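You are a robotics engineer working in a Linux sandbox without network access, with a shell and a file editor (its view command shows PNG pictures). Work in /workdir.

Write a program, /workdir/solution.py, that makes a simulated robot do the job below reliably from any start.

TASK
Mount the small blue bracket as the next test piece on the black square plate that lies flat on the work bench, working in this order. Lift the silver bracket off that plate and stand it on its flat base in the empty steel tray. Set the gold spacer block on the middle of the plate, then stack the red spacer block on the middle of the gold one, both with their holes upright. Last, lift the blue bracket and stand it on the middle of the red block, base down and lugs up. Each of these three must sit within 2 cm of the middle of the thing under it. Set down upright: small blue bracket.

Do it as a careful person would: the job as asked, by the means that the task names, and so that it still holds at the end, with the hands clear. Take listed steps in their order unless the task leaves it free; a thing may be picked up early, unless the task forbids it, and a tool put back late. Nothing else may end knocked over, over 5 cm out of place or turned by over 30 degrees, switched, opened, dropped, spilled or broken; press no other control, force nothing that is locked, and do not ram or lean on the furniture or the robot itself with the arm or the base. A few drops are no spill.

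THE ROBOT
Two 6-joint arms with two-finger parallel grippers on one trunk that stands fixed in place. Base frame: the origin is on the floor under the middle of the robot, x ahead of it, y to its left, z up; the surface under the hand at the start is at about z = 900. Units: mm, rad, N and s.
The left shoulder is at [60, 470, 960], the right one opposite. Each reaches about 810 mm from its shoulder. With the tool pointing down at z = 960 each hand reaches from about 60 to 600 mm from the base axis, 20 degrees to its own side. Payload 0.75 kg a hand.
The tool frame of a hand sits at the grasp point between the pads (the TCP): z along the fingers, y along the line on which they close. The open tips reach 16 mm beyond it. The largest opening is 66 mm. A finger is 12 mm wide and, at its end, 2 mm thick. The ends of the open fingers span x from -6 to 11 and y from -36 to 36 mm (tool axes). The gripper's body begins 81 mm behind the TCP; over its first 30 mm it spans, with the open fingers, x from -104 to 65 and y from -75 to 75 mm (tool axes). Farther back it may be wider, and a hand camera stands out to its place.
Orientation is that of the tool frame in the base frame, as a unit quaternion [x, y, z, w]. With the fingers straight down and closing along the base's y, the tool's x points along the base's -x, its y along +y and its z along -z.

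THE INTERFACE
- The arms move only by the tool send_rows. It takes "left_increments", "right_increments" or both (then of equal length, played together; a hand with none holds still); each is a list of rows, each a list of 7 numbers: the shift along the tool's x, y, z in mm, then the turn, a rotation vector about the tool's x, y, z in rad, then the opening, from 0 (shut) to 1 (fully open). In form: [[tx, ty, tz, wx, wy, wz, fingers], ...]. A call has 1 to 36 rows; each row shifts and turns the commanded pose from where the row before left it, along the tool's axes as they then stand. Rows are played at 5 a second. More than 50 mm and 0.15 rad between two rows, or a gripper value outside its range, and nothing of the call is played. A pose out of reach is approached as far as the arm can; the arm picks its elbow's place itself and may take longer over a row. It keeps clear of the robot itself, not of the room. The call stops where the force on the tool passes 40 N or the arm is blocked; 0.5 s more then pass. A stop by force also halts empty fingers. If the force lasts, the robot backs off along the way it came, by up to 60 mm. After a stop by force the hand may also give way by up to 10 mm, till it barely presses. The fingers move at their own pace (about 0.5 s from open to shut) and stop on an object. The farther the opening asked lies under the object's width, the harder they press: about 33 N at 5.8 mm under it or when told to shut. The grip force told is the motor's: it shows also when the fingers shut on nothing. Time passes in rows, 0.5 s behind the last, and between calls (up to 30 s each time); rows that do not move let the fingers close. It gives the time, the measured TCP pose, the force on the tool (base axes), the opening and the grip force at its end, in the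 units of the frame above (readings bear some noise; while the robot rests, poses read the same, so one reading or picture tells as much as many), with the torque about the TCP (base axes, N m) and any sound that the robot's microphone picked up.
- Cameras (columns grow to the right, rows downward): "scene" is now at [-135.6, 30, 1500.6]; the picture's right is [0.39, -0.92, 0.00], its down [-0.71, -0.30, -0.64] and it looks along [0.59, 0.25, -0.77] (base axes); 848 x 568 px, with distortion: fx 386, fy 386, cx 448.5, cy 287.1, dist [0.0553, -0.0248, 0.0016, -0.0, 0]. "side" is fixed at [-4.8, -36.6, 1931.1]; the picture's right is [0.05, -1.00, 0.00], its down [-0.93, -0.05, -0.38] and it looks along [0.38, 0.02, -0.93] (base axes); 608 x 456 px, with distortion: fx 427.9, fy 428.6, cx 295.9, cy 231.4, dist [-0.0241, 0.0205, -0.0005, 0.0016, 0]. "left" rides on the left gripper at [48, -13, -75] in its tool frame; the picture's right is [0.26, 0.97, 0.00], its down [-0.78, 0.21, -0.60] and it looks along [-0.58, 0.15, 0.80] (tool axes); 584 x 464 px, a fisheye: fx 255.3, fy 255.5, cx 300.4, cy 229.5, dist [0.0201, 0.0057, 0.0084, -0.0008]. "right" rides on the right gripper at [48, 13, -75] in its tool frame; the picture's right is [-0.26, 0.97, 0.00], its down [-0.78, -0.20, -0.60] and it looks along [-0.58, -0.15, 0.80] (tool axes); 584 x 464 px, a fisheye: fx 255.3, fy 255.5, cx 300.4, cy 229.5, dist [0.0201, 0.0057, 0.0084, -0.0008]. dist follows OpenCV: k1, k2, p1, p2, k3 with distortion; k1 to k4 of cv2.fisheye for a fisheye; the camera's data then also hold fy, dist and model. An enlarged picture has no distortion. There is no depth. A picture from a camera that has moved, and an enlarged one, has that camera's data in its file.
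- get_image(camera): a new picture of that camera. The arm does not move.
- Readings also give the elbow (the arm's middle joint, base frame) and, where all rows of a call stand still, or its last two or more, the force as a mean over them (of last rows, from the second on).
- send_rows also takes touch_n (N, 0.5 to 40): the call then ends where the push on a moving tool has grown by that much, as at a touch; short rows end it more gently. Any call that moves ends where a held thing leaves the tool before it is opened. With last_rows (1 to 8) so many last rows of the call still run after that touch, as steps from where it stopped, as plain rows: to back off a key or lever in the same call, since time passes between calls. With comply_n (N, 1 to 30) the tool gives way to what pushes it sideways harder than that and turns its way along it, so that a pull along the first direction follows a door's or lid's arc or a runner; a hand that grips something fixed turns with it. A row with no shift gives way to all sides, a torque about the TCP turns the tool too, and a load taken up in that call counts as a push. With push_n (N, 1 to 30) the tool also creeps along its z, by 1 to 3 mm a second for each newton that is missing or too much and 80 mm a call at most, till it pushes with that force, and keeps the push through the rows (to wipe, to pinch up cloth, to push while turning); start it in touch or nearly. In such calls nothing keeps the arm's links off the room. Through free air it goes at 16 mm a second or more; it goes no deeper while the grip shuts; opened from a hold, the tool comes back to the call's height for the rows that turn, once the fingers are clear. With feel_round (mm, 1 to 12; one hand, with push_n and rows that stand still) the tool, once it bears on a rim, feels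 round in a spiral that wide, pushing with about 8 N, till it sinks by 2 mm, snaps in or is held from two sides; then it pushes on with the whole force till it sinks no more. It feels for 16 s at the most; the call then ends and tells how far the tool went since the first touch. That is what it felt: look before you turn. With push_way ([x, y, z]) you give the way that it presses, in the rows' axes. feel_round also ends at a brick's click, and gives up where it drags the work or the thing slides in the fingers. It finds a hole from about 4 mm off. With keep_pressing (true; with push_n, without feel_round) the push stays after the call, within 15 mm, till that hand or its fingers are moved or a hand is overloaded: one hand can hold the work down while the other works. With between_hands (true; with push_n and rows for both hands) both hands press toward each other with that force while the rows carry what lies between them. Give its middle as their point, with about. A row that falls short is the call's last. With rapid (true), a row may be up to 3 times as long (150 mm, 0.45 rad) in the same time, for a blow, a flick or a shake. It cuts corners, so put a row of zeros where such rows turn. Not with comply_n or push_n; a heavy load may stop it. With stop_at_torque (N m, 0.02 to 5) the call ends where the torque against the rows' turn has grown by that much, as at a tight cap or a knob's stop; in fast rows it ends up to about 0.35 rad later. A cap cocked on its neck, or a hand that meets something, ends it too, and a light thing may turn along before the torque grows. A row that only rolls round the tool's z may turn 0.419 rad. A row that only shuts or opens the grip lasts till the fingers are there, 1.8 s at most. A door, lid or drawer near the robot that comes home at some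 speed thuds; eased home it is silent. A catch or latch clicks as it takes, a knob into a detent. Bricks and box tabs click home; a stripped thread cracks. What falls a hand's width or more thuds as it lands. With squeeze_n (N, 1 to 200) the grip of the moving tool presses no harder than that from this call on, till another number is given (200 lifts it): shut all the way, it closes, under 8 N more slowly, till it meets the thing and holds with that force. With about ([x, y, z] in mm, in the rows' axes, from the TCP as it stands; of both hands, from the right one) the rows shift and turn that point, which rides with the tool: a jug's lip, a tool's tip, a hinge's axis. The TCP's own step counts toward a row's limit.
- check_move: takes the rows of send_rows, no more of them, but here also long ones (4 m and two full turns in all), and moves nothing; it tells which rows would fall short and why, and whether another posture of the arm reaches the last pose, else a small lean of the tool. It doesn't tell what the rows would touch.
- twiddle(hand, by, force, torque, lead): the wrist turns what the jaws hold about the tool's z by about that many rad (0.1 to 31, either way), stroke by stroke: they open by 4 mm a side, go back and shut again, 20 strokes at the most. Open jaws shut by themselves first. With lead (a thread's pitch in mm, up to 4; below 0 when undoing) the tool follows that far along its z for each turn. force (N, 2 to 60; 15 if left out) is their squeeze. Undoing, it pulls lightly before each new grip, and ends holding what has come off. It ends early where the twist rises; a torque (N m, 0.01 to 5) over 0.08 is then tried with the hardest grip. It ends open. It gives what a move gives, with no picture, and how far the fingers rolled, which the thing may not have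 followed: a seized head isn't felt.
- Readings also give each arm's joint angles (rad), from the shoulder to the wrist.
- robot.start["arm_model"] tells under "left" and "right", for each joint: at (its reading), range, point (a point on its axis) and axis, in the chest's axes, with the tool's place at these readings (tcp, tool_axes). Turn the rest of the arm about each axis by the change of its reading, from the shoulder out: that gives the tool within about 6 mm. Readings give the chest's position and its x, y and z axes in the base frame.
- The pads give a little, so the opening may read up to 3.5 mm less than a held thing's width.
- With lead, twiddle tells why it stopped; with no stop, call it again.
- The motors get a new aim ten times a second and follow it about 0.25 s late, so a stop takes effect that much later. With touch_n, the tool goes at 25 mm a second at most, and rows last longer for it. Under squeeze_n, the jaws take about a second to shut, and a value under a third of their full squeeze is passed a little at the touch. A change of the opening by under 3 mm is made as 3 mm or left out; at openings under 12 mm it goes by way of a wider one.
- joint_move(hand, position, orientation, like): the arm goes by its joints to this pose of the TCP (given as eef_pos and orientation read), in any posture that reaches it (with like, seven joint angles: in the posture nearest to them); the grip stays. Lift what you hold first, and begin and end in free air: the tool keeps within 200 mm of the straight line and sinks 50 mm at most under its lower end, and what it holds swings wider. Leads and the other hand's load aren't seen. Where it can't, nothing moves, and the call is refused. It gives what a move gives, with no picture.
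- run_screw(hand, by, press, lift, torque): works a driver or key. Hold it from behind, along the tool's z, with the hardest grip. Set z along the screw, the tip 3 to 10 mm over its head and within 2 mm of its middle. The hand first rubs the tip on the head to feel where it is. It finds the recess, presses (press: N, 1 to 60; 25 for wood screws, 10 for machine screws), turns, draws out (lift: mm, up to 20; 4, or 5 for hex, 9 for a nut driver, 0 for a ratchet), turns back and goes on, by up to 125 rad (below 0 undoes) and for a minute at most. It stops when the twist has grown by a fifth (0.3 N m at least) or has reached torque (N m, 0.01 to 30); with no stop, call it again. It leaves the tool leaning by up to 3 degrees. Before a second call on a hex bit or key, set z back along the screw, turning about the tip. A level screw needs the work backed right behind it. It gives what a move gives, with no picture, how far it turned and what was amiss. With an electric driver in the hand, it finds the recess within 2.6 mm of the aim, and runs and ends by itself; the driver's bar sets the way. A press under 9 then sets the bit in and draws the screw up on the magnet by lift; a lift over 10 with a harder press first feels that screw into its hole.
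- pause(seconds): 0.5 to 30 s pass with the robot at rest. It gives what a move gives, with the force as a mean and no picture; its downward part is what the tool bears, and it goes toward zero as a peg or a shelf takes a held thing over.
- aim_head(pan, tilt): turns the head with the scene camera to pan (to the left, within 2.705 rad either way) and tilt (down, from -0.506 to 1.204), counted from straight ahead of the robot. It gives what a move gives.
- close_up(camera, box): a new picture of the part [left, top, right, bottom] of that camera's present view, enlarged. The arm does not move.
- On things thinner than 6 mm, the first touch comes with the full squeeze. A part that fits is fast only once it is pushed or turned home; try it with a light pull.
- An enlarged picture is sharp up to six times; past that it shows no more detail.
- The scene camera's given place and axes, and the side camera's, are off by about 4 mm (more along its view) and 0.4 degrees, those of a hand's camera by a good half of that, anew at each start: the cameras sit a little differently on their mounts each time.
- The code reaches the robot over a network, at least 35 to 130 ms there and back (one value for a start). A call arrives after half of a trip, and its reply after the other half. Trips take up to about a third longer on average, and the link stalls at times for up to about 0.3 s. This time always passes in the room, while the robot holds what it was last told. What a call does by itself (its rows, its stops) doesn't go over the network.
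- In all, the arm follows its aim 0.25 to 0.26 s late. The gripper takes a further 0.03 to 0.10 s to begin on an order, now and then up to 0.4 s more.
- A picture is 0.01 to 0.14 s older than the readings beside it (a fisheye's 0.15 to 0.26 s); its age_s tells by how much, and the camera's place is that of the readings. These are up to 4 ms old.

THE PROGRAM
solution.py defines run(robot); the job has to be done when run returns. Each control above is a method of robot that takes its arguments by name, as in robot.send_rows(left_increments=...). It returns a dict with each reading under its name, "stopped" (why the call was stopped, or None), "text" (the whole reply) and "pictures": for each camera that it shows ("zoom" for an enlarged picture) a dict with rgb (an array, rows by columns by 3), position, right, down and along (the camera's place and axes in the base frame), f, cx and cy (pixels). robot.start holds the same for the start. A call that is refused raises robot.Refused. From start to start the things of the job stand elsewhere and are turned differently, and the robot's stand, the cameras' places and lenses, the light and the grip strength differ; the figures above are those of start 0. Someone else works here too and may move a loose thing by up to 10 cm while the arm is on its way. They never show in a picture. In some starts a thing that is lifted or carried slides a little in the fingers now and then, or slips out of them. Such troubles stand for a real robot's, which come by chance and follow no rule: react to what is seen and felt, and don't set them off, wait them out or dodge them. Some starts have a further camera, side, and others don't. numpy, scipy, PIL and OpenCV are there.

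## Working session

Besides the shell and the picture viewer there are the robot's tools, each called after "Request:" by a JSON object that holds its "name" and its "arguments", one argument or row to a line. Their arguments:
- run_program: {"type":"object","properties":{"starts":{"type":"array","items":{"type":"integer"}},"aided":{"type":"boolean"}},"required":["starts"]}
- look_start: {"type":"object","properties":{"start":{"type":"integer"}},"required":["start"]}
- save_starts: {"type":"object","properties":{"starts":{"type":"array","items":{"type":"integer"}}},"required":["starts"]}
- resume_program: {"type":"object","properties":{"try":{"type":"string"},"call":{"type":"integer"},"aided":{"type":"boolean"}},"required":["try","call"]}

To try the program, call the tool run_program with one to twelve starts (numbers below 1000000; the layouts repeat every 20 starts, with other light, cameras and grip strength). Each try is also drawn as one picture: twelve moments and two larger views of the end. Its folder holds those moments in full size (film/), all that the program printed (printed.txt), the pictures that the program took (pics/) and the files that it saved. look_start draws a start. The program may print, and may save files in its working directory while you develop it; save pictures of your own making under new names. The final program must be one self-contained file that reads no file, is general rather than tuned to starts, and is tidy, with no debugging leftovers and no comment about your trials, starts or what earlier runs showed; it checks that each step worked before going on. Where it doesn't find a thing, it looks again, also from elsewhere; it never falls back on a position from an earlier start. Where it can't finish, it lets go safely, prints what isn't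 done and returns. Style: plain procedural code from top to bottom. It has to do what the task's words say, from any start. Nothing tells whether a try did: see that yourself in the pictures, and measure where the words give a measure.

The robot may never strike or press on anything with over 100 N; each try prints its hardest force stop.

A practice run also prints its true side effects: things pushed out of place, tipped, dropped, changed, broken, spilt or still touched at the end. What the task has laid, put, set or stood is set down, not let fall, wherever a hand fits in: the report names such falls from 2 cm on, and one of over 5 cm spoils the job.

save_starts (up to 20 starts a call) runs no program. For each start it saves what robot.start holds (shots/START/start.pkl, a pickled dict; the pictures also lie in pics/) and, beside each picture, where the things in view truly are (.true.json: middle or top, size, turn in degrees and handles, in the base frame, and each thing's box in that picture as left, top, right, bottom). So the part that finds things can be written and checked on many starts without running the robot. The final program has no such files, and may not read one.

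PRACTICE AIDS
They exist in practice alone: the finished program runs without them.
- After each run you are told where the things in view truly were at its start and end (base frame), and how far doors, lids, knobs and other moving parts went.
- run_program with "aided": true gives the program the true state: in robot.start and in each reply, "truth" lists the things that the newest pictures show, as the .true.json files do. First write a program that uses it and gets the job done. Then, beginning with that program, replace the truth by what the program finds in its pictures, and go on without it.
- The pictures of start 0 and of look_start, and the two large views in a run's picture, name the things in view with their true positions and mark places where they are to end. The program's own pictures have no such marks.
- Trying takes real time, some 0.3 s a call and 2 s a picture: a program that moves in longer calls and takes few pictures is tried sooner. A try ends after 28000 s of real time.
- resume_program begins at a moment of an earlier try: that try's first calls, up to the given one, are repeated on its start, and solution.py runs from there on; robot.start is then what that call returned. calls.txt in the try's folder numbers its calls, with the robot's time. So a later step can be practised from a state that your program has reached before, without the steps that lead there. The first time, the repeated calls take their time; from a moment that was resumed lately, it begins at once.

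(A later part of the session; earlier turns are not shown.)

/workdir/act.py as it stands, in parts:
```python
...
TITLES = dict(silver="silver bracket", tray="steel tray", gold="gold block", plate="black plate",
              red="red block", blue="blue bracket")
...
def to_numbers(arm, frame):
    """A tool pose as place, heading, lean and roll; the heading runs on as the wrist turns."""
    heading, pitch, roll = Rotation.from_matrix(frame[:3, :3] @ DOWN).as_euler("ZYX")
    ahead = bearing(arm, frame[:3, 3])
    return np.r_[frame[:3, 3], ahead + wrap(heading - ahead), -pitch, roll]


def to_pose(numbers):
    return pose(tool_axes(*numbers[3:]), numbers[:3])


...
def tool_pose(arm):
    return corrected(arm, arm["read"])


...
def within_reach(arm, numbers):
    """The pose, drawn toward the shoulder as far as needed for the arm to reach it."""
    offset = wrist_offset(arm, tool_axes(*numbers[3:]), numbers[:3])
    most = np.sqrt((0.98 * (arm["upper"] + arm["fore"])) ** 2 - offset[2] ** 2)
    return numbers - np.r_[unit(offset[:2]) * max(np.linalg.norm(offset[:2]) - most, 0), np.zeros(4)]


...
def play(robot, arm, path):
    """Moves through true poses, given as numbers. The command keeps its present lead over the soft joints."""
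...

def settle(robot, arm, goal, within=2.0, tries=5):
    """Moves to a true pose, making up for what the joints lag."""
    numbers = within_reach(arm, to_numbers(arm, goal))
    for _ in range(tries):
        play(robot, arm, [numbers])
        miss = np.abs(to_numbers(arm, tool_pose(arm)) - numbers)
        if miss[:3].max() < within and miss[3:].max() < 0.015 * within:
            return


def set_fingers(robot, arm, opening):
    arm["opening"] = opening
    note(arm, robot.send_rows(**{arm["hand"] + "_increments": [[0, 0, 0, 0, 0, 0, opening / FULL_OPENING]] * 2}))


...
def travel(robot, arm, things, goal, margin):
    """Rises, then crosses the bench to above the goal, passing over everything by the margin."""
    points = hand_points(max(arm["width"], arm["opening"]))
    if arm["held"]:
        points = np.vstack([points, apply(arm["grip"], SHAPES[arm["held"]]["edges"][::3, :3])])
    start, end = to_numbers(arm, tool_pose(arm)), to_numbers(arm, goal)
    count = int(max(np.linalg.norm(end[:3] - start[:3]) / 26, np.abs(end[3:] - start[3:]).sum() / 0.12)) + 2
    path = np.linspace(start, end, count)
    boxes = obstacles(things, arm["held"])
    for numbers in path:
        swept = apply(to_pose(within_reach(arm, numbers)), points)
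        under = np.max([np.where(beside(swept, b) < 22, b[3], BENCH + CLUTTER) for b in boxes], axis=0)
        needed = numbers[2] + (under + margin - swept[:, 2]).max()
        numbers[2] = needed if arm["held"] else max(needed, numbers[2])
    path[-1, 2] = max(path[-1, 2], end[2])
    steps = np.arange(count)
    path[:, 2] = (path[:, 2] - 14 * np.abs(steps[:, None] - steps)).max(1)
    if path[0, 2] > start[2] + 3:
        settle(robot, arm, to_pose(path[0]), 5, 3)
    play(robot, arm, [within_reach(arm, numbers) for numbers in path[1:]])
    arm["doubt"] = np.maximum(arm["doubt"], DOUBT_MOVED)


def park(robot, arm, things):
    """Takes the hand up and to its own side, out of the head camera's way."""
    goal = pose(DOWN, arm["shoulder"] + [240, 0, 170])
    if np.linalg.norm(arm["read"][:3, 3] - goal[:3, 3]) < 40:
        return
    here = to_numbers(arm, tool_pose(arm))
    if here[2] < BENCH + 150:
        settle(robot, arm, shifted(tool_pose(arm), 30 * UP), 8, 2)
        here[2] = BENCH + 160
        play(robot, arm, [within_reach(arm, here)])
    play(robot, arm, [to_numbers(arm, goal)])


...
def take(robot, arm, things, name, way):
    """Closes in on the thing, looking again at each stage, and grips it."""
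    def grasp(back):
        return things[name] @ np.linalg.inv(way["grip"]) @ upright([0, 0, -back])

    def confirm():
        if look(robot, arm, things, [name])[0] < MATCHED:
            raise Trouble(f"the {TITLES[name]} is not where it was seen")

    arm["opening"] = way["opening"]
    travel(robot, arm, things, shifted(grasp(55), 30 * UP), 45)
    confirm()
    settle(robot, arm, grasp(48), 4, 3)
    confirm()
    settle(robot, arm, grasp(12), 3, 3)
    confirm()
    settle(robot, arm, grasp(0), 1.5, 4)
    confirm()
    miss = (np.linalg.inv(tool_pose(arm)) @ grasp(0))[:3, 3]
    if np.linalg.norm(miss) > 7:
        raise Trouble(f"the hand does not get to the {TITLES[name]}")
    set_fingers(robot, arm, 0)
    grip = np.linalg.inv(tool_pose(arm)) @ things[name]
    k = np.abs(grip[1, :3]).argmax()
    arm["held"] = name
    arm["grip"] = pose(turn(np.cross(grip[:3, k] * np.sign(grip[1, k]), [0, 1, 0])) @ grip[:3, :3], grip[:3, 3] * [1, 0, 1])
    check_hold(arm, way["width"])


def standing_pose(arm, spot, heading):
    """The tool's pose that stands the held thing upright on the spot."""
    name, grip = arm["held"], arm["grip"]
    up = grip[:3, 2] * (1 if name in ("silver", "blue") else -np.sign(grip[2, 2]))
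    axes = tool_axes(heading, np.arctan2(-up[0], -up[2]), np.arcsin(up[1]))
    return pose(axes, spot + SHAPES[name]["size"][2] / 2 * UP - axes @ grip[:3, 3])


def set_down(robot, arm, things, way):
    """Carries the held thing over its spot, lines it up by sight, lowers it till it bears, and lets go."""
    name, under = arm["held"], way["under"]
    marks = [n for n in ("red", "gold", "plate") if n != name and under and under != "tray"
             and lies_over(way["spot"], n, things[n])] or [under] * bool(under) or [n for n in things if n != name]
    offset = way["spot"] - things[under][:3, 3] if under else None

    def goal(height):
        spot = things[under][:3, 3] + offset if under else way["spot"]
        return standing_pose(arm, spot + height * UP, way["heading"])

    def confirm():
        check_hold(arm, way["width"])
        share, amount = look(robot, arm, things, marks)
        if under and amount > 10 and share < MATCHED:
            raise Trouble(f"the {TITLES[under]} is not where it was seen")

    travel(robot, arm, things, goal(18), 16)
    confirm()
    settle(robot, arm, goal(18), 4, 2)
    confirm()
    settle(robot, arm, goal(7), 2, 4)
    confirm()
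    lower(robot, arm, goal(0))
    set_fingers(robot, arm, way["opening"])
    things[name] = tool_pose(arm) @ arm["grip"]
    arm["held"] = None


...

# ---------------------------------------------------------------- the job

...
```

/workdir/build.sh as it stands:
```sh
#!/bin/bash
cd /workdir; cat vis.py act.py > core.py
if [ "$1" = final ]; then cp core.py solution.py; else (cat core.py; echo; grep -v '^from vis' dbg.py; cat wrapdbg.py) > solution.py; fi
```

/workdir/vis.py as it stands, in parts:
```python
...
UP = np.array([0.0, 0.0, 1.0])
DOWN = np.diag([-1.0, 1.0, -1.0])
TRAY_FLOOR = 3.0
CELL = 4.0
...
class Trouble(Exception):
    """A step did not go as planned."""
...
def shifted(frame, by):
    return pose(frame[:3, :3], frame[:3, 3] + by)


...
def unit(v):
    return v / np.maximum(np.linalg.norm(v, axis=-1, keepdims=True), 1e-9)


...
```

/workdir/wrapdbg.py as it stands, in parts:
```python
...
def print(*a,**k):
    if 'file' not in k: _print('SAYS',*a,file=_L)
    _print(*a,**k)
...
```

```bash
cd /workdir && python3 - <<'E'
import re
s=open('vis.py').read(); s=s.replace("TRAY_FLOOR = 3.0","TRAY_FLOOR = 4.0"); open('vis.py','w').write(s)
s=open('act.py').read()
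a=s.index('def settle('); b=s.index('def set_fingers')
s=s[:a]+'''def settle(robot, arm, goal, aside=8.0, height=5.0):
    """Moves to a true pose, and again where the joints lag by more than is allowed."""
    numbers = within_reach(arm, to_numbers(arm, goal))
    for _ in range(3):
        play(robot, arm, [numbers])
        miss = tool_pose(arm)[:3, 3] - numbers[:3]
        if np.linalg.norm(miss[:2]) < aside and -height - 2 < miss[2] < height:
            return


'''+s[b:]
s=s.replace("settle(robot, arm, to_pose(path[0]), 5, 3)","settle(robot, arm, to_pose(path[0]))")
s=s.replace("settle(robot, arm, shifted(tool_pose(arm), 30 * UP), 8, 2)","settle(robot, arm, shifted(tool_pose(arm), 35 * UP), 10, 10)")
a=s.index('    travel(robot, arm, things, shifted(grasp(55)'); b=s.index('    miss = (np.linalg.inv(tool_pose(arm)) @ grasp(0))')
s=s[:a]+'''    travel(robot, arm, things, shifted(grasp(80), 15 * UP), 45)
    confirm()
    for back, aside, height in ((62, 12, 12), (42, 5, 6), (18, 4, 5), (0, 3, 2.5)):
        settle(robot, arm, grasp(back), aside, height)
        confirm()
'''+s[b:]
a=s.index('    def goal(height):'); b=s.index('    def confirm():\n        check_hold')
s=s[:a]+'''    def goal(height):
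        spot = things[under][:3, 3] + offset if under else way["spot"]
        slant = UP - 0.4 * unit((spot - arm["shoulder"]) * [1, 1, 0])
        return standing_pose(arm, spot + height * slant, way["heading"])

'''+s[b:]
a=s.index('    travel(robot, arm, things, goal(18), 16)'); b=s.index('# ---------------------------------------------------------------- the job')
s=s[:a]+'''    travel(robot, arm, things, goal(22), 16)
    confirm()
    for above, aside, height in ((16, 8, 6), (7, 3, 3)):
        settle(robot, arm, goal(above), aside, height)
        confirm()
    lower(robot, arm, goal(0))
    set_fingers(robot, arm, way["opening"])
    things[name] = tool_pose(arm) @ arm["grip"]
    arm["held"] = None


def lower(robot, arm, goal):
    """Goes down until what is under the thing holds the soft arm back, then takes the pressure off."""
    aim, pressed = goal[:3, 3], 0.0
    for _ in range(7):
        before = tool_pose(arm)
        step = np.clip(before[2, 3] - aim[2], 4, 10)
        by = np.r_[(aim - before[:3, 3])[:2] * (step > 5 and not pressed), -step]
        play(robot, arm, [to_numbers(arm, shifted(before, by))])
        height = tool_pose(arm)[2, 3]
        pressed = max(pressed + step - (before[2, 3] - height), 0) if height < aim[2] + 6 else 0.0
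        if pressed > 4:
            play(robot, arm, [to_numbers(arm, shifted(tool_pose(arm), pressed * UP))])
            return
    raise Trouble(f"the {TITLES[arm['held']]} does not come to rest where it should")


'''+s[b:]
open('act.py','w').write(s)
E
./build.sh
cat > lg.py <<'E'
import sys,re,glob
# compact view of a log: python3 lg.py run start [kinds] [from] [to]
d=glob.glob(f'runs/{int(sys.argv[1]):03d}_start{sys.argv[2]}')[0]
kinds=sys.argv[3] if len(sys.argv)>3 else 'S'
lo,hi=(int(sys.argv[4]),int(sys.argv[5])) if len(sys.argv)>5 else (0,9999)
n=0
for l in open(d+'/log.txt'):
    m=re.search(r'#(\d+)',l)
    if m: n=int(m.group(1))
    if not lo<=n<=hi: continue
    k='p' if ' play ' in l else 'l' if ' look ' in l else 't' if l.strip().startswith('truth') else 'f' if ' fingers ' in l and '#' in l else 'v' if 'SURVEY' in l or l.strip().startswith('sup') else 'S'
    if k in kinds or k=='S':
        l=re.sub(r'np\.float64\(([^)]*)\)',r'\1',l); l=re.sub(r'cpu \S+ ','',l); l=l.replace("'",'').replace('array','')
        l=re.sub(r'\[ +','[',l); l=re.sub(r' +',' ',l); l=re.sub(r'\. ',' ',l)
        print(l.strip()[:330])
E
```

```text
(no output)
```

Request:
{"name": "run_program", "arguments": {
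  "starts": [1,2,3,4,5,6],
  "aided": true
}}

```text
start 1: the program ran to its end; ended at 187 s after 200 calls; force stops 0; side effects: none; picture: runs/007_start1/film.png
truly, at the start (base frame, mm): plain bracket middle [420.0, -122.0, 924.0], turned -90.0 degrees; parts tray top [315.0, -343.0, 903.0], turned 147.0 degrees; spacer block middle [314.0, -174.0, 912.0], turned -82.0 degrees; black test plate middle [420.0, -122.0, 902.0], turned -90.0 degrees; spacer block middle [372.0, 30.0, 912.0], turned 161.0 degrees; small blue bracket middle [454.0, 145.0, 919.0], turned 0.0 degrees; steel parts tray middle [315.0, -343.0, 911.0], turned 147.0 degrees; hose offcut middle [515.0, -82.0, 905.0], turned -90.0 degrees; pusher middle [575.0, 163.0, 921.0], slid to 0.0 (shut 0.0, open 112.0)
truly, at the end (base frame, mm): plain bracket middle [317.0, -340.0, 923.0], turned -150.0 degrees; parts tray top [315.0, -343.0, 903.0], turned 147.0 degrees; spacer block middle [423.0, -119.0, 917.0], turned -50.0 degrees; black test plate middle [421.0, -122.0, 902.0], turned -90.0 degrees; spacer block middle [424.0, -118.0, 942.0], turned 130.0 degrees; small blue bracket middle [423.0, -118.0, 974.0], turned -141.0 degrees; steel parts tray middle [315.0, -343.0, 911.0], turned 147.0 degrees; spanner middle [522.0, -532.0, 904.0], turned -93.0 degrees; hex key middle [512.0, -692.0, 902.0], turned -87.0 degrees; lift platen middle [685.0, -409.0, 1181.0], slid to 100.0 (shut 0.0, open 100.0); air start button middle [666.0, -498.0, 938.0], slid to -0.0 (shut 0.0, open 3.0); air vent button middle [666.0, -538.0, 938.0], slid to -0.0 (shut 0.0, open 3.0)
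truly, parts that move: pusher slides from 0 (shut) to 112 (open) mm: 0 at the start, 0 to 0 on the way, 0 at the end; lift platen slides from 0 (shut) to 100 (open) mm: 100 at the start, 100 to 100 on the way, 100 at the end; air start button slides from 0 (shut) to 3 (open) mm: -0 at the start, -0 to -0 on the way, -0 at the end; air vent button slides from 0 (shut) to 3 (open) mm: -0 at the start, -0 to -0 on the way, -0 at the end; clamp jaw slides from 0 (shut) to 58 (open) mm: 0 at the start, 0 to 0 on the way, 0 at the end; lift speed knob turns from 0 (shut) to 180 (open) degrees: 90 at the start, 90 to 90 on the way, 90 at the end
no hand can take the gold block to its place
Done: the silver bracket stands in the tray, and the blue one on the stack.

start 2: the program ran to its end; ended at 176 s after 189 calls; force stops 0; side effects: none; picture: runs/007_start2/film.png
truly, at the start (base frame, mm): plain bracket middle [470.0, -59.0, 924.0], turned -90.0 degrees; parts tray top [474.0, -257.0, 903.0], turned -169.0 degrees; spacer block middle [321.0, -187.0, 912.0], turned 38.0 degrees; black test plate middle [470.0, -59.0, 902.0], turned -90.0 degrees; spacer block middle [415.0, 165.0, 912.0], turned -147.0 degrees; small blue bracket middle [493.0, 44.0, 919.0], turned 0.0 degrees; steel parts tray middle [474.0, -257.0, 911.0], turned -169.0 degrees; hose offcut middle [565.0, -19.0, 905.0], turned -90.0 degrees; pusher middle [625.0, 313.0, 921.0], slid to 0.0 (shut 0.0, open 112.0)
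truly, at the end (base frame, mm): plain bracket middle [475.0, -256.0, 923.0], turned -149.0 degrees; parts tray top [474.0, -257.0, 903.0], turned -169.0 degrees; spacer block middle [473.0, -59.0, 917.0], turned 40.0 degrees; black test plate middle [470.0, -59.0, 902.0], turned -90.0 degrees; spacer block middle [474.0, -57.0, 942.0], turned -140.0 degrees; small blue bracket middle [473.0, -57.0, 974.0], turned -49.0 degrees; spanner middle [572.0, -469.0, 904.0], turned -93.0 degrees; steel parts tray middle [474.0, -257.0, 911.0], turned -169.0 degrees; hex key middle [562.0, -629.0, 902.0], turned -87.0 degrees; pusher middle [625.0, 313.0, 921.0], slid to 0.0 (shut 0.0, open 112.0)
truly, parts that move: pusher slides from 0 (shut) to 112 (open) mm: 0 at the start, 0 to 0 on the way, 0 at the end; lift platen slides from 0 (shut) to 100 (open) mm: 100 at the start, 100 to 100 on the way, 100 at the end; air start button slides from 0 (shut) to 3 (open) mm: -0 at the start, -0 to -0 on the way, -0 at the end; air vent button slides from 0 (shut) to 3 (open) mm: -0 at the start, -0 to -0 on the way, -0 at the end; clamp jaw slides from 0 (shut) to 58 (open) mm: 0 at the start, 0 to 0 on the way, 0 at the end
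Done: the silver bracket stands in the tray, and the blue one on the stack.

start 3: the program ran to its end; ended at 122 s after 137 calls; force stops 0; side effects: none; picture: runs/007_start3/film.png
truly, at the start (base frame, mm): plain bracket middle [420.0, -134.0, 924.0], turned -90.0 degrees; parts tray top [363.0, -352.0, 903.0], turned 113.0 degrees; spacer block middle [301.0, -169.0, 912.0], turned -67.0 degrees; black test plate middle [420.0, -134.0, 902.0], turned -90.0 degrees; spacer block middle [365.0, 32.0, 912.0], turned -65.0 degrees; small blue bracket middle [443.0, 30.0, 919.0], turned 0.0 degrees; steel parts tray middle [363.0, -352.0, 911.0], turned 113.0 degrees; hose offcut middle [515.0, -94.0, 905.0], turned -90.0 degrees; pusher middle [575.0, 213.0, 921.0], slid to 0.0 (shut 0.0, open 112.0); lift platen middle [685.0, -359.0, 1181.0], slid to 100.0 (shut 0.0, open 100.0); spanner middle [522.0, -544.0, 904.0], turned -93.0 degrees; air start button middle [666.0, -448.0, 938.0], slid to -0.0 (shut 0.0, open 3.0); air vent button middle [666.0, -488.0, 938.0], slid to -0.0 (shut 0.0, open 3.0)
truly, at the end (base frame, mm): plain bracket middle [370.0, -350.0, 923.0], turned -161.0 degrees; parts tray top [363.0, -352.0, 903.0], turned 113.0 degrees; spacer block middle [421.0, -133.0, 917.0], turned -50.0 degrees; black test plate middle [420.0, -133.0, 902.0], turned -90.0 degrees; spacer block middle [420.0, -132.0, 942.0], turned -50.0 degrees; small blue bracket middle [443.0, 30.0, 919.0], turned 0.0 degrees; steel parts tray middle [363.0, -352.0, 911.0], turned 113.0 degrees; spanner middle [522.0, -544.0, 904.0], turned -93.0 degrees; hex key middle [512.0, -704.0, 902.0], turned -87.0 degrees; lift platen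 middle [685.0, -359.0, 1181.0], slid to 100.0 (shut 0.0, open 100.0); air start button middle [666.0, -448.0, 938.0], slid to -0.0 (shut 0.0, open 3.0); air vent button middle [666.0, -488.0, 938.0], slid to -0.0 (shut 0.0, open 3.0); pusher middle [575.0, 213.0, 921.0], slid to 0.0 (shut 0.0, open 112.0)
truly, parts that move: pusher slides from 0 (shut) to 112 (open) mm: 0 at the start, 0 to 0 on the way, 0 at the end; lift platen slides from 0 (shut) to 100 (open) mm: 100 at the start, 100 to 100 on the way, 100 at the end; air start button slides from 0 (shut) to 3 (open) mm: -0 at the start, -0 to -0 on the way, -0 at the end; air vent button slides from 0 (shut) to 3 (open) mm: -0 at the start, -0 to -0 on the way, -0 at the end; clamp jaw slides from 0 (shut) to 58 (open) mm: 0 at the start, 0 to 0 on the way, 0 at the end
the gold block is not where it was seen
missing {'gold'}

start 4: the program ran to its end; ended at 138 s after 147 calls; force stops 0; side effects: none; picture: runs/007_start4/film.png
truly, at the start (base frame, mm): plain bracket middle [470.0, -9.0, 924.0], turned -90.0 degrees; parts tray top [517.0, -209.0, 903.0], turned -24.0 degrees; spacer block middle [339.0, -9.0, 912.0], turned 49.0 degrees; black test plate middle [470.0, -9.0, 902.0], turned -90.0 degrees; spacer block middle [390.0, 189.0, 912.0], turned -158.0 degrees; small blue bracket middle [467.0, 135.0, 919.0], turned 0.0 degrees; steel parts tray middle [517.0, -209.0, 911.0], turned -24.0 degrees; hose offcut middle [565.0, 31.0, 905.0], turned -90.0 degrees; pusher middle [625.0, 213.0, 921.0], slid to 0.0 (shut 0.0, open 112.0)
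truly, at the end (base frame, mm): plain bracket middle [517.0, -210.0, 923.0], turned -151.0 degrees; parts tray top [517.0, -209.0, 903.0], turned -24.0 degrees; spacer block middle [471.0, -9.0, 917.0], turned 49.0 degrees; black test plate middle [471.0, -7.0, 902.0], turned -90.0 degrees; spacer block middle [471.0, -10.0, 942.0], turned -143.0 degrees; small blue bracket middle [470.0, -9.0, 974.0], turned -50.0 degrees; spanner middle [572.0, -419.0, 904.0], turned -93.0 degrees; hex key middle [562.0, -579.0, 902.0], turned -87.0 degrees; steel parts tray middle [517.0, -209.0, 911.0], turned -24.0 degrees
truly, parts that move: pusher slides from 0 (shut) to 112 (open) mm: 0 at the start, 0 to 0 on the way, 0 at the end; clamp jaw slides from 0 (shut) to 58 (open) mm: 0 at the start, 0 to 0 on the way, 0 at the end; lift platen slides from 0 (shut) to 100 (open) mm: 100 at the start, 100 to 100 on the way, 100 at the end; air start button slides from 0 (shut) to 3 (open) mm: -0 at the start, -0 to -0 on the way, -0 at the end; air vent button slides from 0 (shut) to 3 (open) mm: -0 at the start, -0 to -0 on the way, -0 at the end
Done: the silver bracket stands in the tray, and the blue one on the stack.

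start 5: the program ran to its end; ended at 184 s after 196 calls; force stops 0; side effects: none; picture: runs/007_start5/film.png
truly, at the start (base frame, mm): plain bracket middle [420.0, -134.0, 924.0], turned -90.0 degrees; parts tray top [410.0, -313.0, 903.0], turned -174.0 degrees; spacer block middle [303.0, -84.0, 912.0], turned -159.0 degrees; black test plate middle [420.0, -134.0, 902.0], turned -90.0 degrees; spacer block middle [329.0, 37.0, 912.0], turned -81.0 degrees; small blue bracket middle [373.0, 127.0, 919.0], turned 0.0 degrees; steel parts tray middle [410.0, -313.0, 911.0], turned -174.0 degrees; hose offcut middle [515.0, -94.0, 905.0], turned -90.0 degrees; pusher middle [575.0, 163.0, 921.0], slid to 0.0 (shut 0.0, open 112.0); lift platen middle [685.0, -409.0, 1181.0], slid to 100.0 (shut 0.0, open 100.0)
truly, at the end (base frame, mm): plain bracket middle [411.0, -312.0, 923.0], turned -161.0 degrees; parts tray top [410.0, -313.0, 903.0], turned -174.0 degrees; spacer block middle [421.0, -134.0, 917.0], turned -141.0 degrees; black test plate middle [421.0, -134.0, 902.0], turned -90.0 degrees; spacer block middle [422.0, -132.0, 942.0], turned -141.0 degrees; small blue bracket middle [425.0, -129.0, 974.0], turned -140.0 degrees; steel parts tray middle [410.0, -313.0, 911.0], turned -174.0 degrees; spanner middle [522.0, -544.0, 904.0], turned -93.0 degrees; lift platen middle [685.0, -409.0, 1181.0], slid to 100.0 (shut 0.0, open 100.0); hex key middle [512.0, -704.0, 902.0], turned -87.0 degrees; air start button middle [666.0, -498.0, 938.0], slid to -0.0 (shut 0.0, open 3.0); air vent button middle [666.0, -538.0, 938.0], slid to -0.0 (shut 0.0, open 3.0)
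truly, parts that move: pusher slides from 0 (shut) to 112 (open) mm: 0 at the start, 0 to 0 on the way, 0 at the end; lift platen slides from 0 (shut) to 100 (open) mm: 100 at the start, 100 to 100 on the way, 100 at the end; air start button slides from 0 (shut) to 3 (open) mm: -0 at the start, -0 to -0 on the way, -0 at the end; air vent button slides from 0 (shut) to 3 (open) mm: -0 at the start, -0 to -0 on the way, -0 at the end; clamp jaw slides from 0 (shut) to 58 (open) mm: 0 at the start, 0 to 0 on the way, 0 at the end
missing {'gold'}

start 6: the program ran to its end; ended at 169 s after 170 calls; force stops 1, the hardest at 40 N; side effects: block tipped; block tipped; block is still touched; picture: runs/007_start6/film.png
truly, at the start (base frame, mm): plain bracket middle [420.0, 73.0, 924.0], turned -90.0 degrees; parts tray top [345.0, -171.0, 903.0], turned 59.0 degrees; spacer block middle [300.0, 63.0, 912.0], turned -90.0 degrees; black test plate middle [420.0, 73.0, 902.0], turned -90.0 degrees; spacer block middle [329.0, 175.0, 912.0], turned -96.0 degrees; small blue bracket middle [396.0, 235.0, 919.0], turned 0.0 degrees; steel parts tray middle [345.0, -171.0, 911.0], turned 59.0 degrees; hose offcut middle [515.0, 113.0, 905.0], turned -90.0 degrees; pusher middle [575.0, 163.0, 921.0], slid to 0.0 (shut 0.0, open 112.0); clamp jaw middle [720.0, 168.0, 922.0], slid to 0.0 (shut 0.0, open 58.0); spanner middle [522.0, -337.0, 904.0], turned -93.0 degrees
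truly, at the end (base frame, mm): plain bracket middle [347.0, -171.0, 923.0], turned -131.0 degrees; parts tray top [345.0, -171.0, 903.0], turned 59.0 degrees; spacer block middle [397.0, 70.0, 1014.0], turned 178.0 degrees; black test plate middle [421.0, 72.0, 902.0], turned -90.0 degrees; spacer block middle [486.0, 57.0, 920.0], turned 151.0 degrees; small blue bracket middle [396.0, 235.0, 919.0], turned 0.0 degrees; hose offcut middle [515.0, 113.0, 905.0], turned -90.0 degrees; pusher middle [575.0, 163.0, 921.0], slid to 0.0 (shut 0.0, open 112.0); steel parts tray middle [345.0, -171.0, 911.0], turned 59.0 degrees; hex key middle [512.0, -497.0, 902.0], turned -87.0 degrees; spanner middle [522.0, -337.0, 904.0], turned -93.0 degrees; clamp jaw middle [720.0, 168.0, 922.0], slid to 0.0 (shut 0.0, open 58.0); lift platen middle [685.0, -409.0, 1181.0], slid to 100.0 (shut 0.0, open 100.0); air start button middle [666.0, -498.0, 938.0], slid to -0.0 (shut 0.0, open 3.0); air vent button middle [666.0, -538.0, 938.0], slid to -0.0 (shut 0.0, open 3.0)
truly, parts that move: pusher slides from 0 (shut) to 112 (open) mm: 0 at the start, 0 to 0 on the way, 0 at the end; clamp jaw slides from 0 (shut) to 58 (open) mm: 0 at the start, 0 to 0 on the way, 0 at the end; lift platen slides from 0 (shut) to 100 (open) mm: 100 at the start, 100 to 100 on the way, 100 at the end; air start button slides from 0 (shut) to 3 (open) mm: -0 at the start, -0 to -0 on the way, -0 at the end; air vent button slides from 0 (shut) to 3 (open) mm: -0 at the start, -0 to -0 on the way, -0 at the end
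the left arm was stopped: stopped in row 4 (left hand): the force on the tool passed its limit at 40 N (the readings are from after the stop); the commanded pose is now the measured one
```

```bash
cd /workdir && python3 lg.py 7 6 plft 118 200 | cut -c1-300
```

```text
#118 look [red] -> [0.83, 73.57] err [-3.5 -3.5 -0.1] [1 -1.7 -3.1] {bl: 0.64/105, re: 0.83/74, go: 0.61/22, pl: 0.79/33, tr: 0.52/8} d [-0.1 -0 0 ]
#119 t116 play l n1 goal [316.7 182.8 963.9 -5.7 15 0 ] miss [0.4 -0.4 -0 -0 0.3 0 ] lead [0.6 3 -8 ] F [0.5 -1.4 6.9] w 66.0
#120 look [red] -> [0.82, 71.76] err [-3 -3.4 -0.4] [1 -1.7 -3.1] {bl: 0.64/106, re: 0.82/72, go: 0.54/15, pl: 0.85/25} d [0.1 -0.1 -0 ]
#121 t118 play l n1 goal [323 182.1 940.7 -5.6 15 0 ] miss [-0.5 0.2 0.3 0.1 -0.1 0.1] lead [1.1 2.7 -8.3] F [0.3 -1.7 7.1] w 66.0
#122 look [red] -> [0.83, 69.05] err [-3.3 -3.4 -0.5] [1 -1.6 -3.2] {bl: 0.69/96, re: 0.83/69, go: 0.46/15, pl: 0.87/22} d [0.1 -0 -0 ]
#123 t119 play l n1 goal [327.7 181.6 923.3 -5.6 15 0 ] miss [2 0.9 0 0.1 0.2 0.1] lead [-0.9 1.8 -8.3] F [1.2 -2.5 6.6] w 66.0
#124 look [red] -> [0.83, 65.73] err [-3.4 -3.5 -0.5] [0.9 -1.6 -3.2] {bl: 0.70/90, re: 0.83/66, go: 0.62/12, pl: 0.88/20} d [0.1 -0 -0 ]
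#125 fingers 0 -> 39.6 tool [329.6 182.8 922.9 -5.6 15.1 0.1]
truth [(plain , [347.0, -171.0, 923.0], -131.0, 0), (spacer, [421.0, 73.0, 917.0], -50.0, 0), (black , [421.0, 72.0, 902.0], -90.0, 0), (spacer, [329.0, 177.0, 912.0], -96.0, 0), (small , [396.0, 235.0, 919.0], 0.0, 0), (steel , [345.0, -171.0, 911.0], 59.0, 0)]
#126 t122 play l n1 goal [329.6 182.8 950.9 -5.6 15.1 0.1] miss [-3.7 3.9 -19.7 -0.3 -1.8 2 ] lead [2.7 -2.5 11.8] F [-0.3 -0.5 -10.8] w 39.6
#127 t123 play l n1 goal [329.6 182.8 950.9 -5.6 15.1 0.1] miss [1.2 -1.1 -1.2 0.3 -0.2 0.2] lead [1.5 -1.4 13 ] F [0.7 0.3 -10.9] w 39.6
#128 t125 play l n7 goal [414.6 85.9 974.9 -50 15.1 0 ] miss [-0.4 -1.1 14.5 -0.1 1.2 -1.1] lead [1.9 -0.3 -1.5] F [-15.7 15.2 -6.8] w 39.6
#129 look [gold, plate] -> [0.86, 90.5] err [-2.8 0.1 0.4] [0.9 -1.7 -2.4] {re: 0.74/66, go: 0.77/37, pl: 0.92/53, tr: 0.34/20} d [0 -0.1 0 ] grip [6.7 0.8 13.6] up 15.4 0.0 bottom 962.2
#130 t127 play l n1 goal [416 83.1 973.4 -50 15.4 0 ] miss [3.7 -0.2 5.6 0.2 0.9 -0.5] lead [-1.9 -0.2 -7.1] F [-0.4 2.1 2.4] w 39.6
#131 look [gold, plate] -> [0.85, 90.28] err [-2.3 -0.8 1.7] [0.7 -1.7 -2.5] {re: 0.76/66, go: 0.74/37, pl: 0.92/53, tr: 0.39/14} d [-0.1 -0.1 0 ] grip [7.1 1 15.2] up 15.5 -0.0 bottom 950.6
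#132 t128 play l n1 goal [418.1 80.3 966 -50 15.5 -0 ] miss [0.2 -0 -0.6 0.1 -0.1 0.1] lead [-2.1 -0.1 -6.5] F [3 -2.6 6.6] w 39.6
#133 look [gold, plate] -> [0.84, 82.07] err [-2.8 -0.6 1.5] [0.8 -1.6 -2.6] {re: 0.83/67, go: 0.73/32, pl: 0.91/50} d [-0.1 -0.1 -0 ] grip [6.4 0.7 15.2] up 15.2 -0.0 bottom 936.2
#134 t130 play l n1 goal [419.8 78.8 958.9 -49.9 15.3 0.2] miss [-0.2 0.1 1.7 -0.1 0.2 0.1] lead [-1.9 -0.2 -8.1] F [3 -1.3 8.1] w 39.6
#135 t130 play l n1 goal [419.6 78.8 956.5 -50 15.5 0.3] miss [0.4 -0.7 3 0.1 0.3 -0.1] lead [-2.3 0.5 -11.1] F [-3.4 6 5.6] w 39.6
#136 t132 play l n1 goal [420 78.1 964.2 -49.9 15.8 0.1] miss [-1 0.6 -4.8 0 -0.4 0.1] lead [-1.3 -0.1 -6.4] F [-11.9 13 -1.3] w 39.6
#137 fingers 66.0 -> 65.7 tool [417.7 80.1 955.6 -50 14.5 0.2]
truth [(plain , [347.0, -171.0, 923.0], -131.0, 0), (spacer, [420.0, 73.0, 917.0], -50.0, 0), (black , [421.0, 72.0, 902.0], -90.0, 0), (spacer, [418.0, 74.0, 942.0], -140.0, 0), (small , [396.0, 235.0, 919.0], 0.0, 0), (steel , [345.0, -171.0, 911.0], 59.0, 0)]
#138 t134 play l n1 goal [417.7 80.1 990.6 -50 14.5 0.2] miss [0.2 -0.3 -10.4 0.1 -1 0 ] lead [-0.2 -1.2 7.8] F [-7.5 8.3 -7.4] w 65.7
#139 t135 play l n1 goal [417.7 80.1 1060 -50 14.5 0.2] miss [-0.6 -1.1 6.8 -0.3 0.5 0 ] lead [0.4 -0.1 1 ] F [-13.8 16.6 -11.5] w 65.7
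#140 t139 play l n1 goal [300.1 470 1129.9 0 -0 0 ] miss [4 -0.1 -4.2 0.2 0.4 -1 ] lead [-3.5 -0.1 5.2] F [12.7 -0.8 7.9] w 65.7
truth [(plain , [347.0, -171.0, 923.0], -131.0, 0), (spacer, [420.0, 73.0, 917.0], -50.0, 0), (black , [421.0, 72.0, 902.0], -90.0, 0), (spacer, [418.0, 74.0, 942.0], -140.0, 0), (small , [396.0, 235.0, 919.0], 0.0, 0), (steel , [345.0, -171.0, 911.0], 59.0, 0)]
PLAN gold->plate {hand: left, width: 40.0, opening: 66.0, cost: 39.2, under: plate, spot: ([419.8, 79.8, 905 ]), heading: -3.1} pick [410.3 74.1 928.7 39.1 50 -0 ]
#149 t146 play l n18 goal [362.7 35.4 1013.7 39.1 50 -0 ] miss [-2.7 0.5 8.5 0.3 0.3 0.2] lead [-0.8 -0.6 -3.3] F [-4.9 17.9 -1.3] w 65.7
#150 look [gold] -> [0.57, 49.67] err [-2.4 -2.8 1.8] [0.6 -0 -4 ] {bl: 0.62/180, re: 0.13/69, go: 0.57/50, pl: 0.92/76} d [0.2 -0 -0 ]
#151 t148 play l n1 goal [373.6 44 968.6 39.2 50 0 ] miss [-3.1 -2.2 -20.2 -2.8 0.8 3.5] lead [2.3 1.6 16.9] F [13 -34.7 -0.6] w 65.7
#152 t149 play l n1 goal [373.6 44 968.6 39.2 50 0 ] miss [0.3 -0.3 -2.8 -0.1 0.2 0.4] lead [2 1.9 19.6] F [-0.7 0.6 -7.1] w 65.7
#153 look [gold] -> [0.53, 55.2] err [-1.8 -4.2 -0.3] [0.2 -0.1 -3.9] {bl: 0.68/35, re: 0.04/52, go: 0.53/55, pl: 0.92/68} d [0.2 0.1 -0 ]
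#154 t150 play l n1 goal [385.7 53.8 955.7 39.2 50 -0 ] miss [1.5 -0.4 3.5 0.6 -0.2 -0.5] lead [0.5 2.2 16.2] F [12.1 -33.6 1.3] w 65.7
#155 look [gold] -> [0.52, 54.07] err [-1.7 -3.6 -0.2] [0.1 0 -3.8] {bl: 0.69/45, re: 0.04/51, go: 0.52/54, pl: 0.91/65} d [0.1 0.1 -0 ]
#156 t152 play l n1 goal [400 65.5 940.3 39.1 50 -0 ] miss [0.9 0.5 0.5 -0.1 -0.1 -0.1] lead [-0.4 1.7 15.7] F [12.7 -30.1 -2 ] w 65.7
#157 look [gold] -> [0.49, 52.83] err [-1.6 -3.4 -0.5] [0.1 0.2 -3.8] {bl: 0.75/16, re: 0.08/49, go: 0.49/53, pl: 0.89/57} d [0 0.1 0 ]
#158 t153 play l n1 goal [410.7 74.4 928.7 39.1 50 -0 ] miss [-1.7 -0.5 0.6 -0.3 -0.2 -0.1] lead [1.3 2.2 15.1] F [13 -27.5 -1.8] w 65.7
#159 look [gold] -> [0.42, 65.04] err [-1.9 -3.4 -1.5] [0 0.3 -3.7] {bl: 0.79/5, re: 0.11/47, go: 0.42/65, pl: 0.84/45} d [0 0.2 0 ]
#160 fingers 0 -> 39.6 tool [409 74.1 928.8 38.7 49.8 0.1]
truth [(plain , [347.0, -171.0, 923.0], -131.0, 0), (spacer, [419.0, 75.0, 918.0], -51.0, 0), (black , [421.0, 72.0, 902.0], -90.0, 0), (spacer, [419.0, 74.0, 943.0], -140.0, 0), (small , [396.0, 235.0, 919.0], 0.0, 0), (steel , [345.0, -171.0, 911.0], 59.0, 0)]
#161 t156 play l n1 goal [409 74.1 1009.4 38.7 49.8 0.1] miss [-0.3 -0.1 -12.1 -1.3 -0.2 1.6] lead [1.4 2.2 26.7] F [-0.3 2.1 -11.9] w 39.6
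#162 t157 play l n1 goal [409 74.1 1009.4 38.7 49.8 0.1] miss [0.9 -0 3 0.3 0 -0 ] lead [0.5 2.2 23.7] F [9.9 -20.3 -3.1] w 39.6
!! None [left hand out of reach, approached as far as the arm can: row 27 (row 27: joint 5 at its end (1 is at the shoulder); short by 1.0 mm and 0.087 rad), heard: thud]
!! None [left hand out of reach, approached as far as the arm can: row 3 (row 3: the arm is stretched; short by 2.0 mm and 0.087 rad)]
#164 t164 play l n45 goal [410 86.3 1003.9 -180 -40.2 -0 ] miss [-2.6 0.7 34.4 87.2 33.4 -1 ] lead [3.1 1.4 -10.8] F [-5.3 7.6 -1.8] w 39.6
#165 look [red, plate] -> [0.0, 0.0] err [-1.9 -3.4 -1.5] [0 0.3 -3.7] {go: 0.56/71, tr: 0.36/40, si: 0.22/137} d [0 0 0.] grip [13.3 -0.6 13.7] up 136.1 0.0 bottom 1003.9
!! None [left hand out of reach, approached as far as the arm can: row 1 (row 1: the arm is stretched; short by 18.0 mm and 0.035 rad)]
#166 t165 play l n1 goal [396.4 83.9 934.2 -180 -43.9 -0 ] miss [11.4 -3.1 89.2 86.6 35.7 -0.8] lead [-8.3 4.5 -100 ] F [4.5 -4 0.3] w 39.6
!! None [left hand out of reach, approached as far as the arm can: row 1 (row 1: the arm is stretched; short by 27.0 mm and 0.017 rad)]
#167 t166 play l n1 goal [396.4 83.9 934.2 -180 -43.9 -0 ] miss [7.9 -5.8 91.2 86.6 35.9 -0.5] lead [-16.2 10.2 -131.2] F [-6.2 6.8 -2 ] w 39.6
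!! None [left hand out of reach, approached as far as the arm can: row 1 (row 1: the arm is stretched; short by 6.0 mm and 0.0 rad)]
#168 t167 play l n1 goal [396.4 83.9 934.2 -180 -43.9 -0 ] miss [5.5 -8.4 93.8 86.5 36.2 0 ] lead [-21.7 18.6 -133.8] F [-1.4 5 -1.2] w 39.6
#169 look [red, plate] -> [0.63, 16.11] err [-1.9 -4.6 -2.7] [0.1 0.4 -4 ] {re: 0.35/4, go: 0.54/66, pl: 0.72/12, tr: 0.35/41, si: 0.23/160} d [0 0 0.] grip [17.3 -0.2 15.5] up 153.1 0.0 bottom 995.5
!! stopped in row 4 (left hand): the force on the tool passed its limit at 40 N (the readings are from after the stop); the commanded pose is now the measured one [stops so far: 1, the hardest at 40 N, stopped in row 4 (left hand): the force on the tool passed its limit at 40 N (the readings are fro
SAYS the left arm was stopped: stopped in row 4 (left hand): the force on the tool passed its limit at 40 N (the readings are from after the stop); the commanded pose is now the measured one
END t 169.1
```

```bash
cd /workdir && python3 lg.py 7 1 vt 35 60; echo; python3 lg.py 7 3 vtl 95 200 | cut -c1-280; echo; python3 lg.py 7 5 v 150 220
```

```text
truth [(plain , [317.0, -340.0, 923.0], -150.0, 0), (spacer, [314.0, -174.0, 912.0], -82.0, 0), (black , [421.0, -122.0, 902.0], -90.0, 0), (spacer, [372.0, 30.0, 912.0], 161.0, 0), (small , [454.0, 145.0, 919.0], 0.0, 0), (steel , [315.0, -343.0, 911.0], 147.0, 0)]
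sup {blue: 0.71, red: 0.82, gold: 0.81, plate: 0.93, tray: 0.63, silver: 0.66} dz {blue: -2, red: 0, gold: -4, plate: -2, tray: -5, silver: -3}
#46 t41 SURVEY {blue: ([452, 141, 919], 0, 0), red: ([370, 26, 912], 70, 0), gold: ([311, -177, 913], 8, 0), plate: ([418, -125, 903], 89, 0), tray: ([312, -346, 911], 147, 0), silver: ([314, -343, 923], 30, 0)}
truth [(plain , [317.0, -340.0, 923.0], -150.0, 0), (spacer, [314.0, -174.0, 912.0], -82.0, 0), (black , [421.0, -122.0, 902.0], -90.0, 0), (spacer, [372.0, 30.0, 912.0], 161.0, 0), (small , [454.0, 145.0, 919.0], 0.0, 0), (steel , [315.0, -343.0, 911.0], 147.0, 0)]
PLAN gold->plate {hand: right, width: 40.0, opening: 66.0, cost: 0.7, under: plate, spot: ([418 , -125.3, 905 ]), heading: 0.7} pick [312.3 -176.9 922.7 8.1 10 0 ]
truth [(plain , [317.0, -340.0, 923.0], -150.0, 0), (spacer, [315.0, -177.0, 913.0], -81.0, 0), (black , [421.0, -122.0, 902.0], -90.0, 0), (spacer, [372.0, 30.0, 912.0], 161.0, 0), (small , [454.0, 145.0, 919.0], 0.0, 0), (steel , [315.0, -343.0, 911.0], 147.0, 0)]

#97 t84 SURVEY {blue: ([455, 29, 919], 0, 0), red: ([376, 31, 913], 26, 0), gold: ([434, -136, 917], 40, 0), plate: ([434, -136, 903], 0, 0), tray: ([378, -356, 911], 113, 0), silver: ([385, -355, 923], 19, 0)}
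truth [(plain , [370.0, -350.0, 923.0], -161.0, 0), (spacer, [421.0, -133.0, 917.0], -50.0, 0), (black , [420.0, -134.0, 902.0], -90.0, 0), (spacer, [365.0, 32.0, 912.0], -65.0, 0), (small , [443.0, 30.0, 919.0], 0.0, 0), (steel , [363.0, -352.0, 911.0], 113.0, 0)]
PLAN red->gold {hand: right, width: 40.0, opening: 66.0, cost: 2.0, under: gold, spot: ([433.8, -135.6, 930 ]), heading: 0.7} pick [375.5 30.3 924.1 26.2 25 0 ]
#99 look [red] -> [0.82, 74.94] err [2.7 -8.3 1.2] [0.4 -0.5 2.5] {bl: 0.64/135, re: 0.82/75, go: 0.78/75, pl: 0.92/80} d [-0 0.1 -0 ]
#101 look [red] -> [0.79, 71.99] err [2.8 -7.9 0.4] [0.4 -0.3 2.5] {bl: 0.66/127, re: 0.79/72, go: 0.81/72, pl: 0.95/77} d [-0 -0 0.]
#103 look [red] -> [0.82, 70.55] err [3.9 -8.4 0.4] [0.4 -0.4 2.4] {bl: 0.69/123, re: 0.82/71, go: 0.82/70, pl: 0.92/66} d [-0.1 -0.1 -0 ]
#105 look [red] -> [0.83, 66.9] err [4.1 -8.4 -0.3] [0.4 -0.4 2.4] {bl: 0.66/106, re: 0.83/67, go: 0.84/51, pl: 0.89/40} d [-0 -0.1 -0 ]
#108 look [red] -> [0.82, 63.81] err [4.1 -8.5 -1 ] [0.4 -0.3 2.3] {bl: 0.75/93, re: 0.82/64, go: 0.84/30, pl: 0.82/27} d [-0.1 0 0 ]
truth [(plain , [370.0, -350.0, 923.0], -161.0, 0), (spacer, [421.0, -133.0, 917.0], -50.0, 0), (black , [420.0, -134.0, 902.0], -90.0, 0), (spacer, [365.0, 36.0, 913.0], -65.0, 0), (small , [443.0, 30.0, 919.0], 0.0, 0), (steel , [363.0, -352.0, 911.0], 113.0, 0)]
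#114 look [gold, plate] -> [0.84, 113.16] err [10.6 -11.1 1.9] [-0.1 -1 1.8] {bl: 0.70/43, re: 0.82/57, go: 0.80/55, pl: 0.89/58} d [0.1 0.1 0 ] grip [6.9 3.3 10.9] up 25.1 0.0 bottom 967.3
#117 look [gold, plate] -> [0.84, 100.31] err [10.6 -11.1 1.8] [-0.1 -0.9 1.8] {re: 0.81/57, go: 0.73/40, pl: 0.91/60} d [-0 0.1 -0 ] grip [7.1 3.6 10.9] up 25.4 0.1 bottom 951.5
#120 look [gold, plate] -> [0.87, 92.71] err [10 -10.9 1.7] [-0.1 -0.9 1.8] {re: 0.82/57, go: 0.78/34, pl: 0.92/58} d [-0.2 0.1 0 ] grip [6.8 3.2 10.4] up 25.3 0.2 bottom 936.9
truth [(plain , [370.0, -350.0, 923.0], -161.0, 0), (spacer, [421.0, -133.0, 917.0], -50.0, 0), (black , [420.0, -133.0, 902.0], -90.0, 0), (spacer, [420.0, -132.0, 942.0], -50.0, 0), (small , [443.0, 30.0, 919.0], 0.0, 0), (steel , [363.0, -352.0, 911.0], 113.0, 0)]
sup {blue: 0.86, red: 0.27, plate: 0.93, tray: 0.61, silver: 0.67} dz {blue: 0, red: 27, plate: 2, tray: -2, silver: 0}
#137 t120 SURVEY {blue: ([455, 29, 919], 0, 0), red: ([459, -139, 918], 41, 0), plate: ([434, -136, 903], 0, 0), tray: ([378, -356, 911], 113, 0), silver: ([385, -355, 923], 19, 0)}
truth [(plain , [370.0, -350.0, 923.0], -161.0, 0), (spacer, [421.0, -133.0, 917.0], -50.0, 0), (black , [420.0, -133.0, 902.0], -90.0, 0), (spacer, [420.0, -132.0, 942.0], -50.0, 0), (small , [443.0, 30.0, 919.0], 0.0, 0), (steel , [363.0, -352.0, 911.0], 113.0, 0)]
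SAYS missing {gold}
END t 119.8

#157 t145 SURVEY {blue: ([283, 15, 919], 88, 0), red: ([436, -147, 942], 39, 0), gold: ([435, -148, 917], 40, 0), plate: ([435, -148, 903], 0, 0), tray: ([426, -330, 911], 6, 0), silver: ([428, -330, 923], 18, 0)}
PLAN blue->red {hand: right, width: 28.0, opening: 54.0, cost: 0.2, under: red, spot: ([436.1, -146.7, 955 ]), heading: 0.7} pick [282.9 15.3 927.3 88.3 15 -0 ]
sup {blue: 0.37, red: 0.61, plate: 0.86, tray: 0.45, silver: 0.64} dz {blue: 26, red: 21, plate: 5, tray: 2, silver: 2}
#196 t181 SURVEY {blue: ([467, -149, 949], 42, 0), red: ([460, -153, 917], 39, 0), plate: ([436, -148, 903], 0, 0), tray: ([426, -330, 911], 6, 0), silver: ([428, -330, 923], 18, 0)}
SAYS missing {gold}
END t 181.1
```

```bash
cd /workdir && python3 lg.py 7 1 v 0 50; python3 lg.py 7 6 v 139 150; ls runs/007_start6 runs/007_start6/pics | head -80 | tr '\n' ' '; du -sh runs/007_start6; df -h . | tail -1
```

```text
sup {blue: 0.72, red: 0.83, gold: 0.81, plate: 0.91, tray: 0.62, silver: 0.76} dz {blue: -1, red: 0, gold: -4, plate: -2, tray: -5, silver: -6}
#10 t7 SURVEY {blue: ([452, 141, 919], 0, 0), red: ([370, 26, 913], 70, 0), gold: ([311, -177, 913], 8, 0), plate: ([417, -125, 903], 89, 0), tray: ([312, -346, 911], 147, 0), silver: ([417, -126, 924], 89, 0)}
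PLAN silver->tray {hand: right, width: 28.0, opening: 54.0, cost: 0.7, under: tray, spot: ([311.8, -345.5, 904 ]), heading: 0.5} pick [417.4 -124.9 932.3 89.9 15 -0 ]
sup {blue: 0.71, red: 0.82, gold: 0.81, plate: 0.93, tray: 0.63, silver: 0.66} dz {blue: -2, red: 0, gold: -4, plate: -2, tray: -5, silver: -3}
#46 t41 SURVEY {blue: ([452, 141, 919], 0, 0), red: ([370, 26, 912], 70, 0), gold: ([311, -177, 913], 8, 0), plate: ([418, -125, 903], 89, 0), tray: ([312, -346, 911], 147, 0), silver: ([314, -343, 923], 30, 0)}
PLAN gold->plate {hand: right, width: 40.0, opening: 66.0, cost: 0.7, under: plate, spot: ([418 , -125.3, 905 ]), heading: 0.7} pick [312.3 -176.9 922.7 8.1 10 0 ]
sup {blue: 0.75, red: 0.59, gold: 0.63, plate: 0.96, tray: 0.52, silver: 0.64} dz {blue: -1, red: -18, gold: -5, plate: 0, tray: -4, silver: -5}
#148 t139 SURVEY {blue: ([394, 243, 919], 0, 0), red: ([402, 79, 957], 39, 0), gold: ([413, 76, 925], 129, 90), plate: ([420, 80, 903], 0, 0), tray: ([344, -163, 911], 59, 0), silver: ([347, -163, 923], 49, 0)}
PLAN gold->plate {hand: left, width: 40.0, opening: 66.0, cost: 39.2, under: plate, spot: ([419.8, 79.8, 905 ]), heading: -3.1} pick [410.3 74.1 928.7 39.1 50 -0 ]
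runs/007_start6: calls.txt d010_survey.jpg d012_look.jpg d014_look.jpg d016_look.jpg d018_look.jpg d020_look.jpg d025_look.jpg d028_look.jpg d030_look.jpg d044_survey.jpg d046_look.jpg d048_look.jpg d050_look.jpg d052_look.jpg d054_look.jpg d060_look.jpg d063_look.jpg d065_look.jpg d080_survey.jpg d082_look.jpg d084_look.jpg d086_look.jpg d088_look.jpg d090_look.jpg d095_look.jpg d097_look.jpg d099_look.jpg d114_survey.jpg d116_look.jpg d118_look.jpg d120_look.jpg d122_look.jpg d124_look.jpg d129_look.jpg d131_look.jpg d133_look.jpg d148_survey.jpg d150_look.jpg d153_look.jpg d155_look.jpg d157_look.jpg d159_look.jpg d165_look.jpg d169_look.jpg film film.png log.txt looks.pkl pics printed.txt solution.py  runs/007_start6/pics: 000_left.json 000_left.png 000_right.json 000_right.png 000_scene.json 000_scene.png 000_side.json 000_side.png 005_scene.json 005_scene.png 006_zoom.json 006_zoom.png 007_zoom.json 007_zoom.png 008_zoom.json 008_zoom.png 009_zoom.json 009_zoom.png 010_zoom.json 010_zoom.png 011_zoom.json 011_zoom.png 014_left.json 014_left.png 016_left.json 61M	runs/007_start6
/dev/vda        252G  2.4G   79G   3% /
```

```bash
cd /workdir && ls runs/007_start3/*survey* runs/007_start5/*survey* runs/007_start6/*survey* | tr '\n' ' '; python3 - <<'E'
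import cv2,numpy as np
ims=[]
for f in ['runs/007_start3/d137_survey.jpg','runs/007_start5/d196_survey.jpg','runs/007_start6/d148_survey.jpg']:
    im=cv2.imread(f)
    if im is None: print('no',f); continue
    ims.append(im[:428,636:1272])
cv2.imwrite('v/a.png',np.hstack(ims))
E
```

```text
runs/007_start3/d010_survey.jpg runs/007_start3/d045_survey.jpg runs/007_start3/d063_survey.jpg runs/007_start3/d097_survey.jpg runs/007_start3/d137_survey.jpg runs/007_start5/d010_survey.jpg runs/007_start5/d047_survey.jpg runs/007_start5/d083_survey.jpg runs/007_start5/d121_survey.jpg runs/007_start5/d157_survey.jpg runs/007_start5/d196_survey.jpg runs/007_start6/d010_survey.jpg runs/007_start6/d044_survey.jpg runs/007_start6/d080_survey.jpg runs/007_start6/d114_survey.jpg runs/007_start6/d148_survey.jpg 
```

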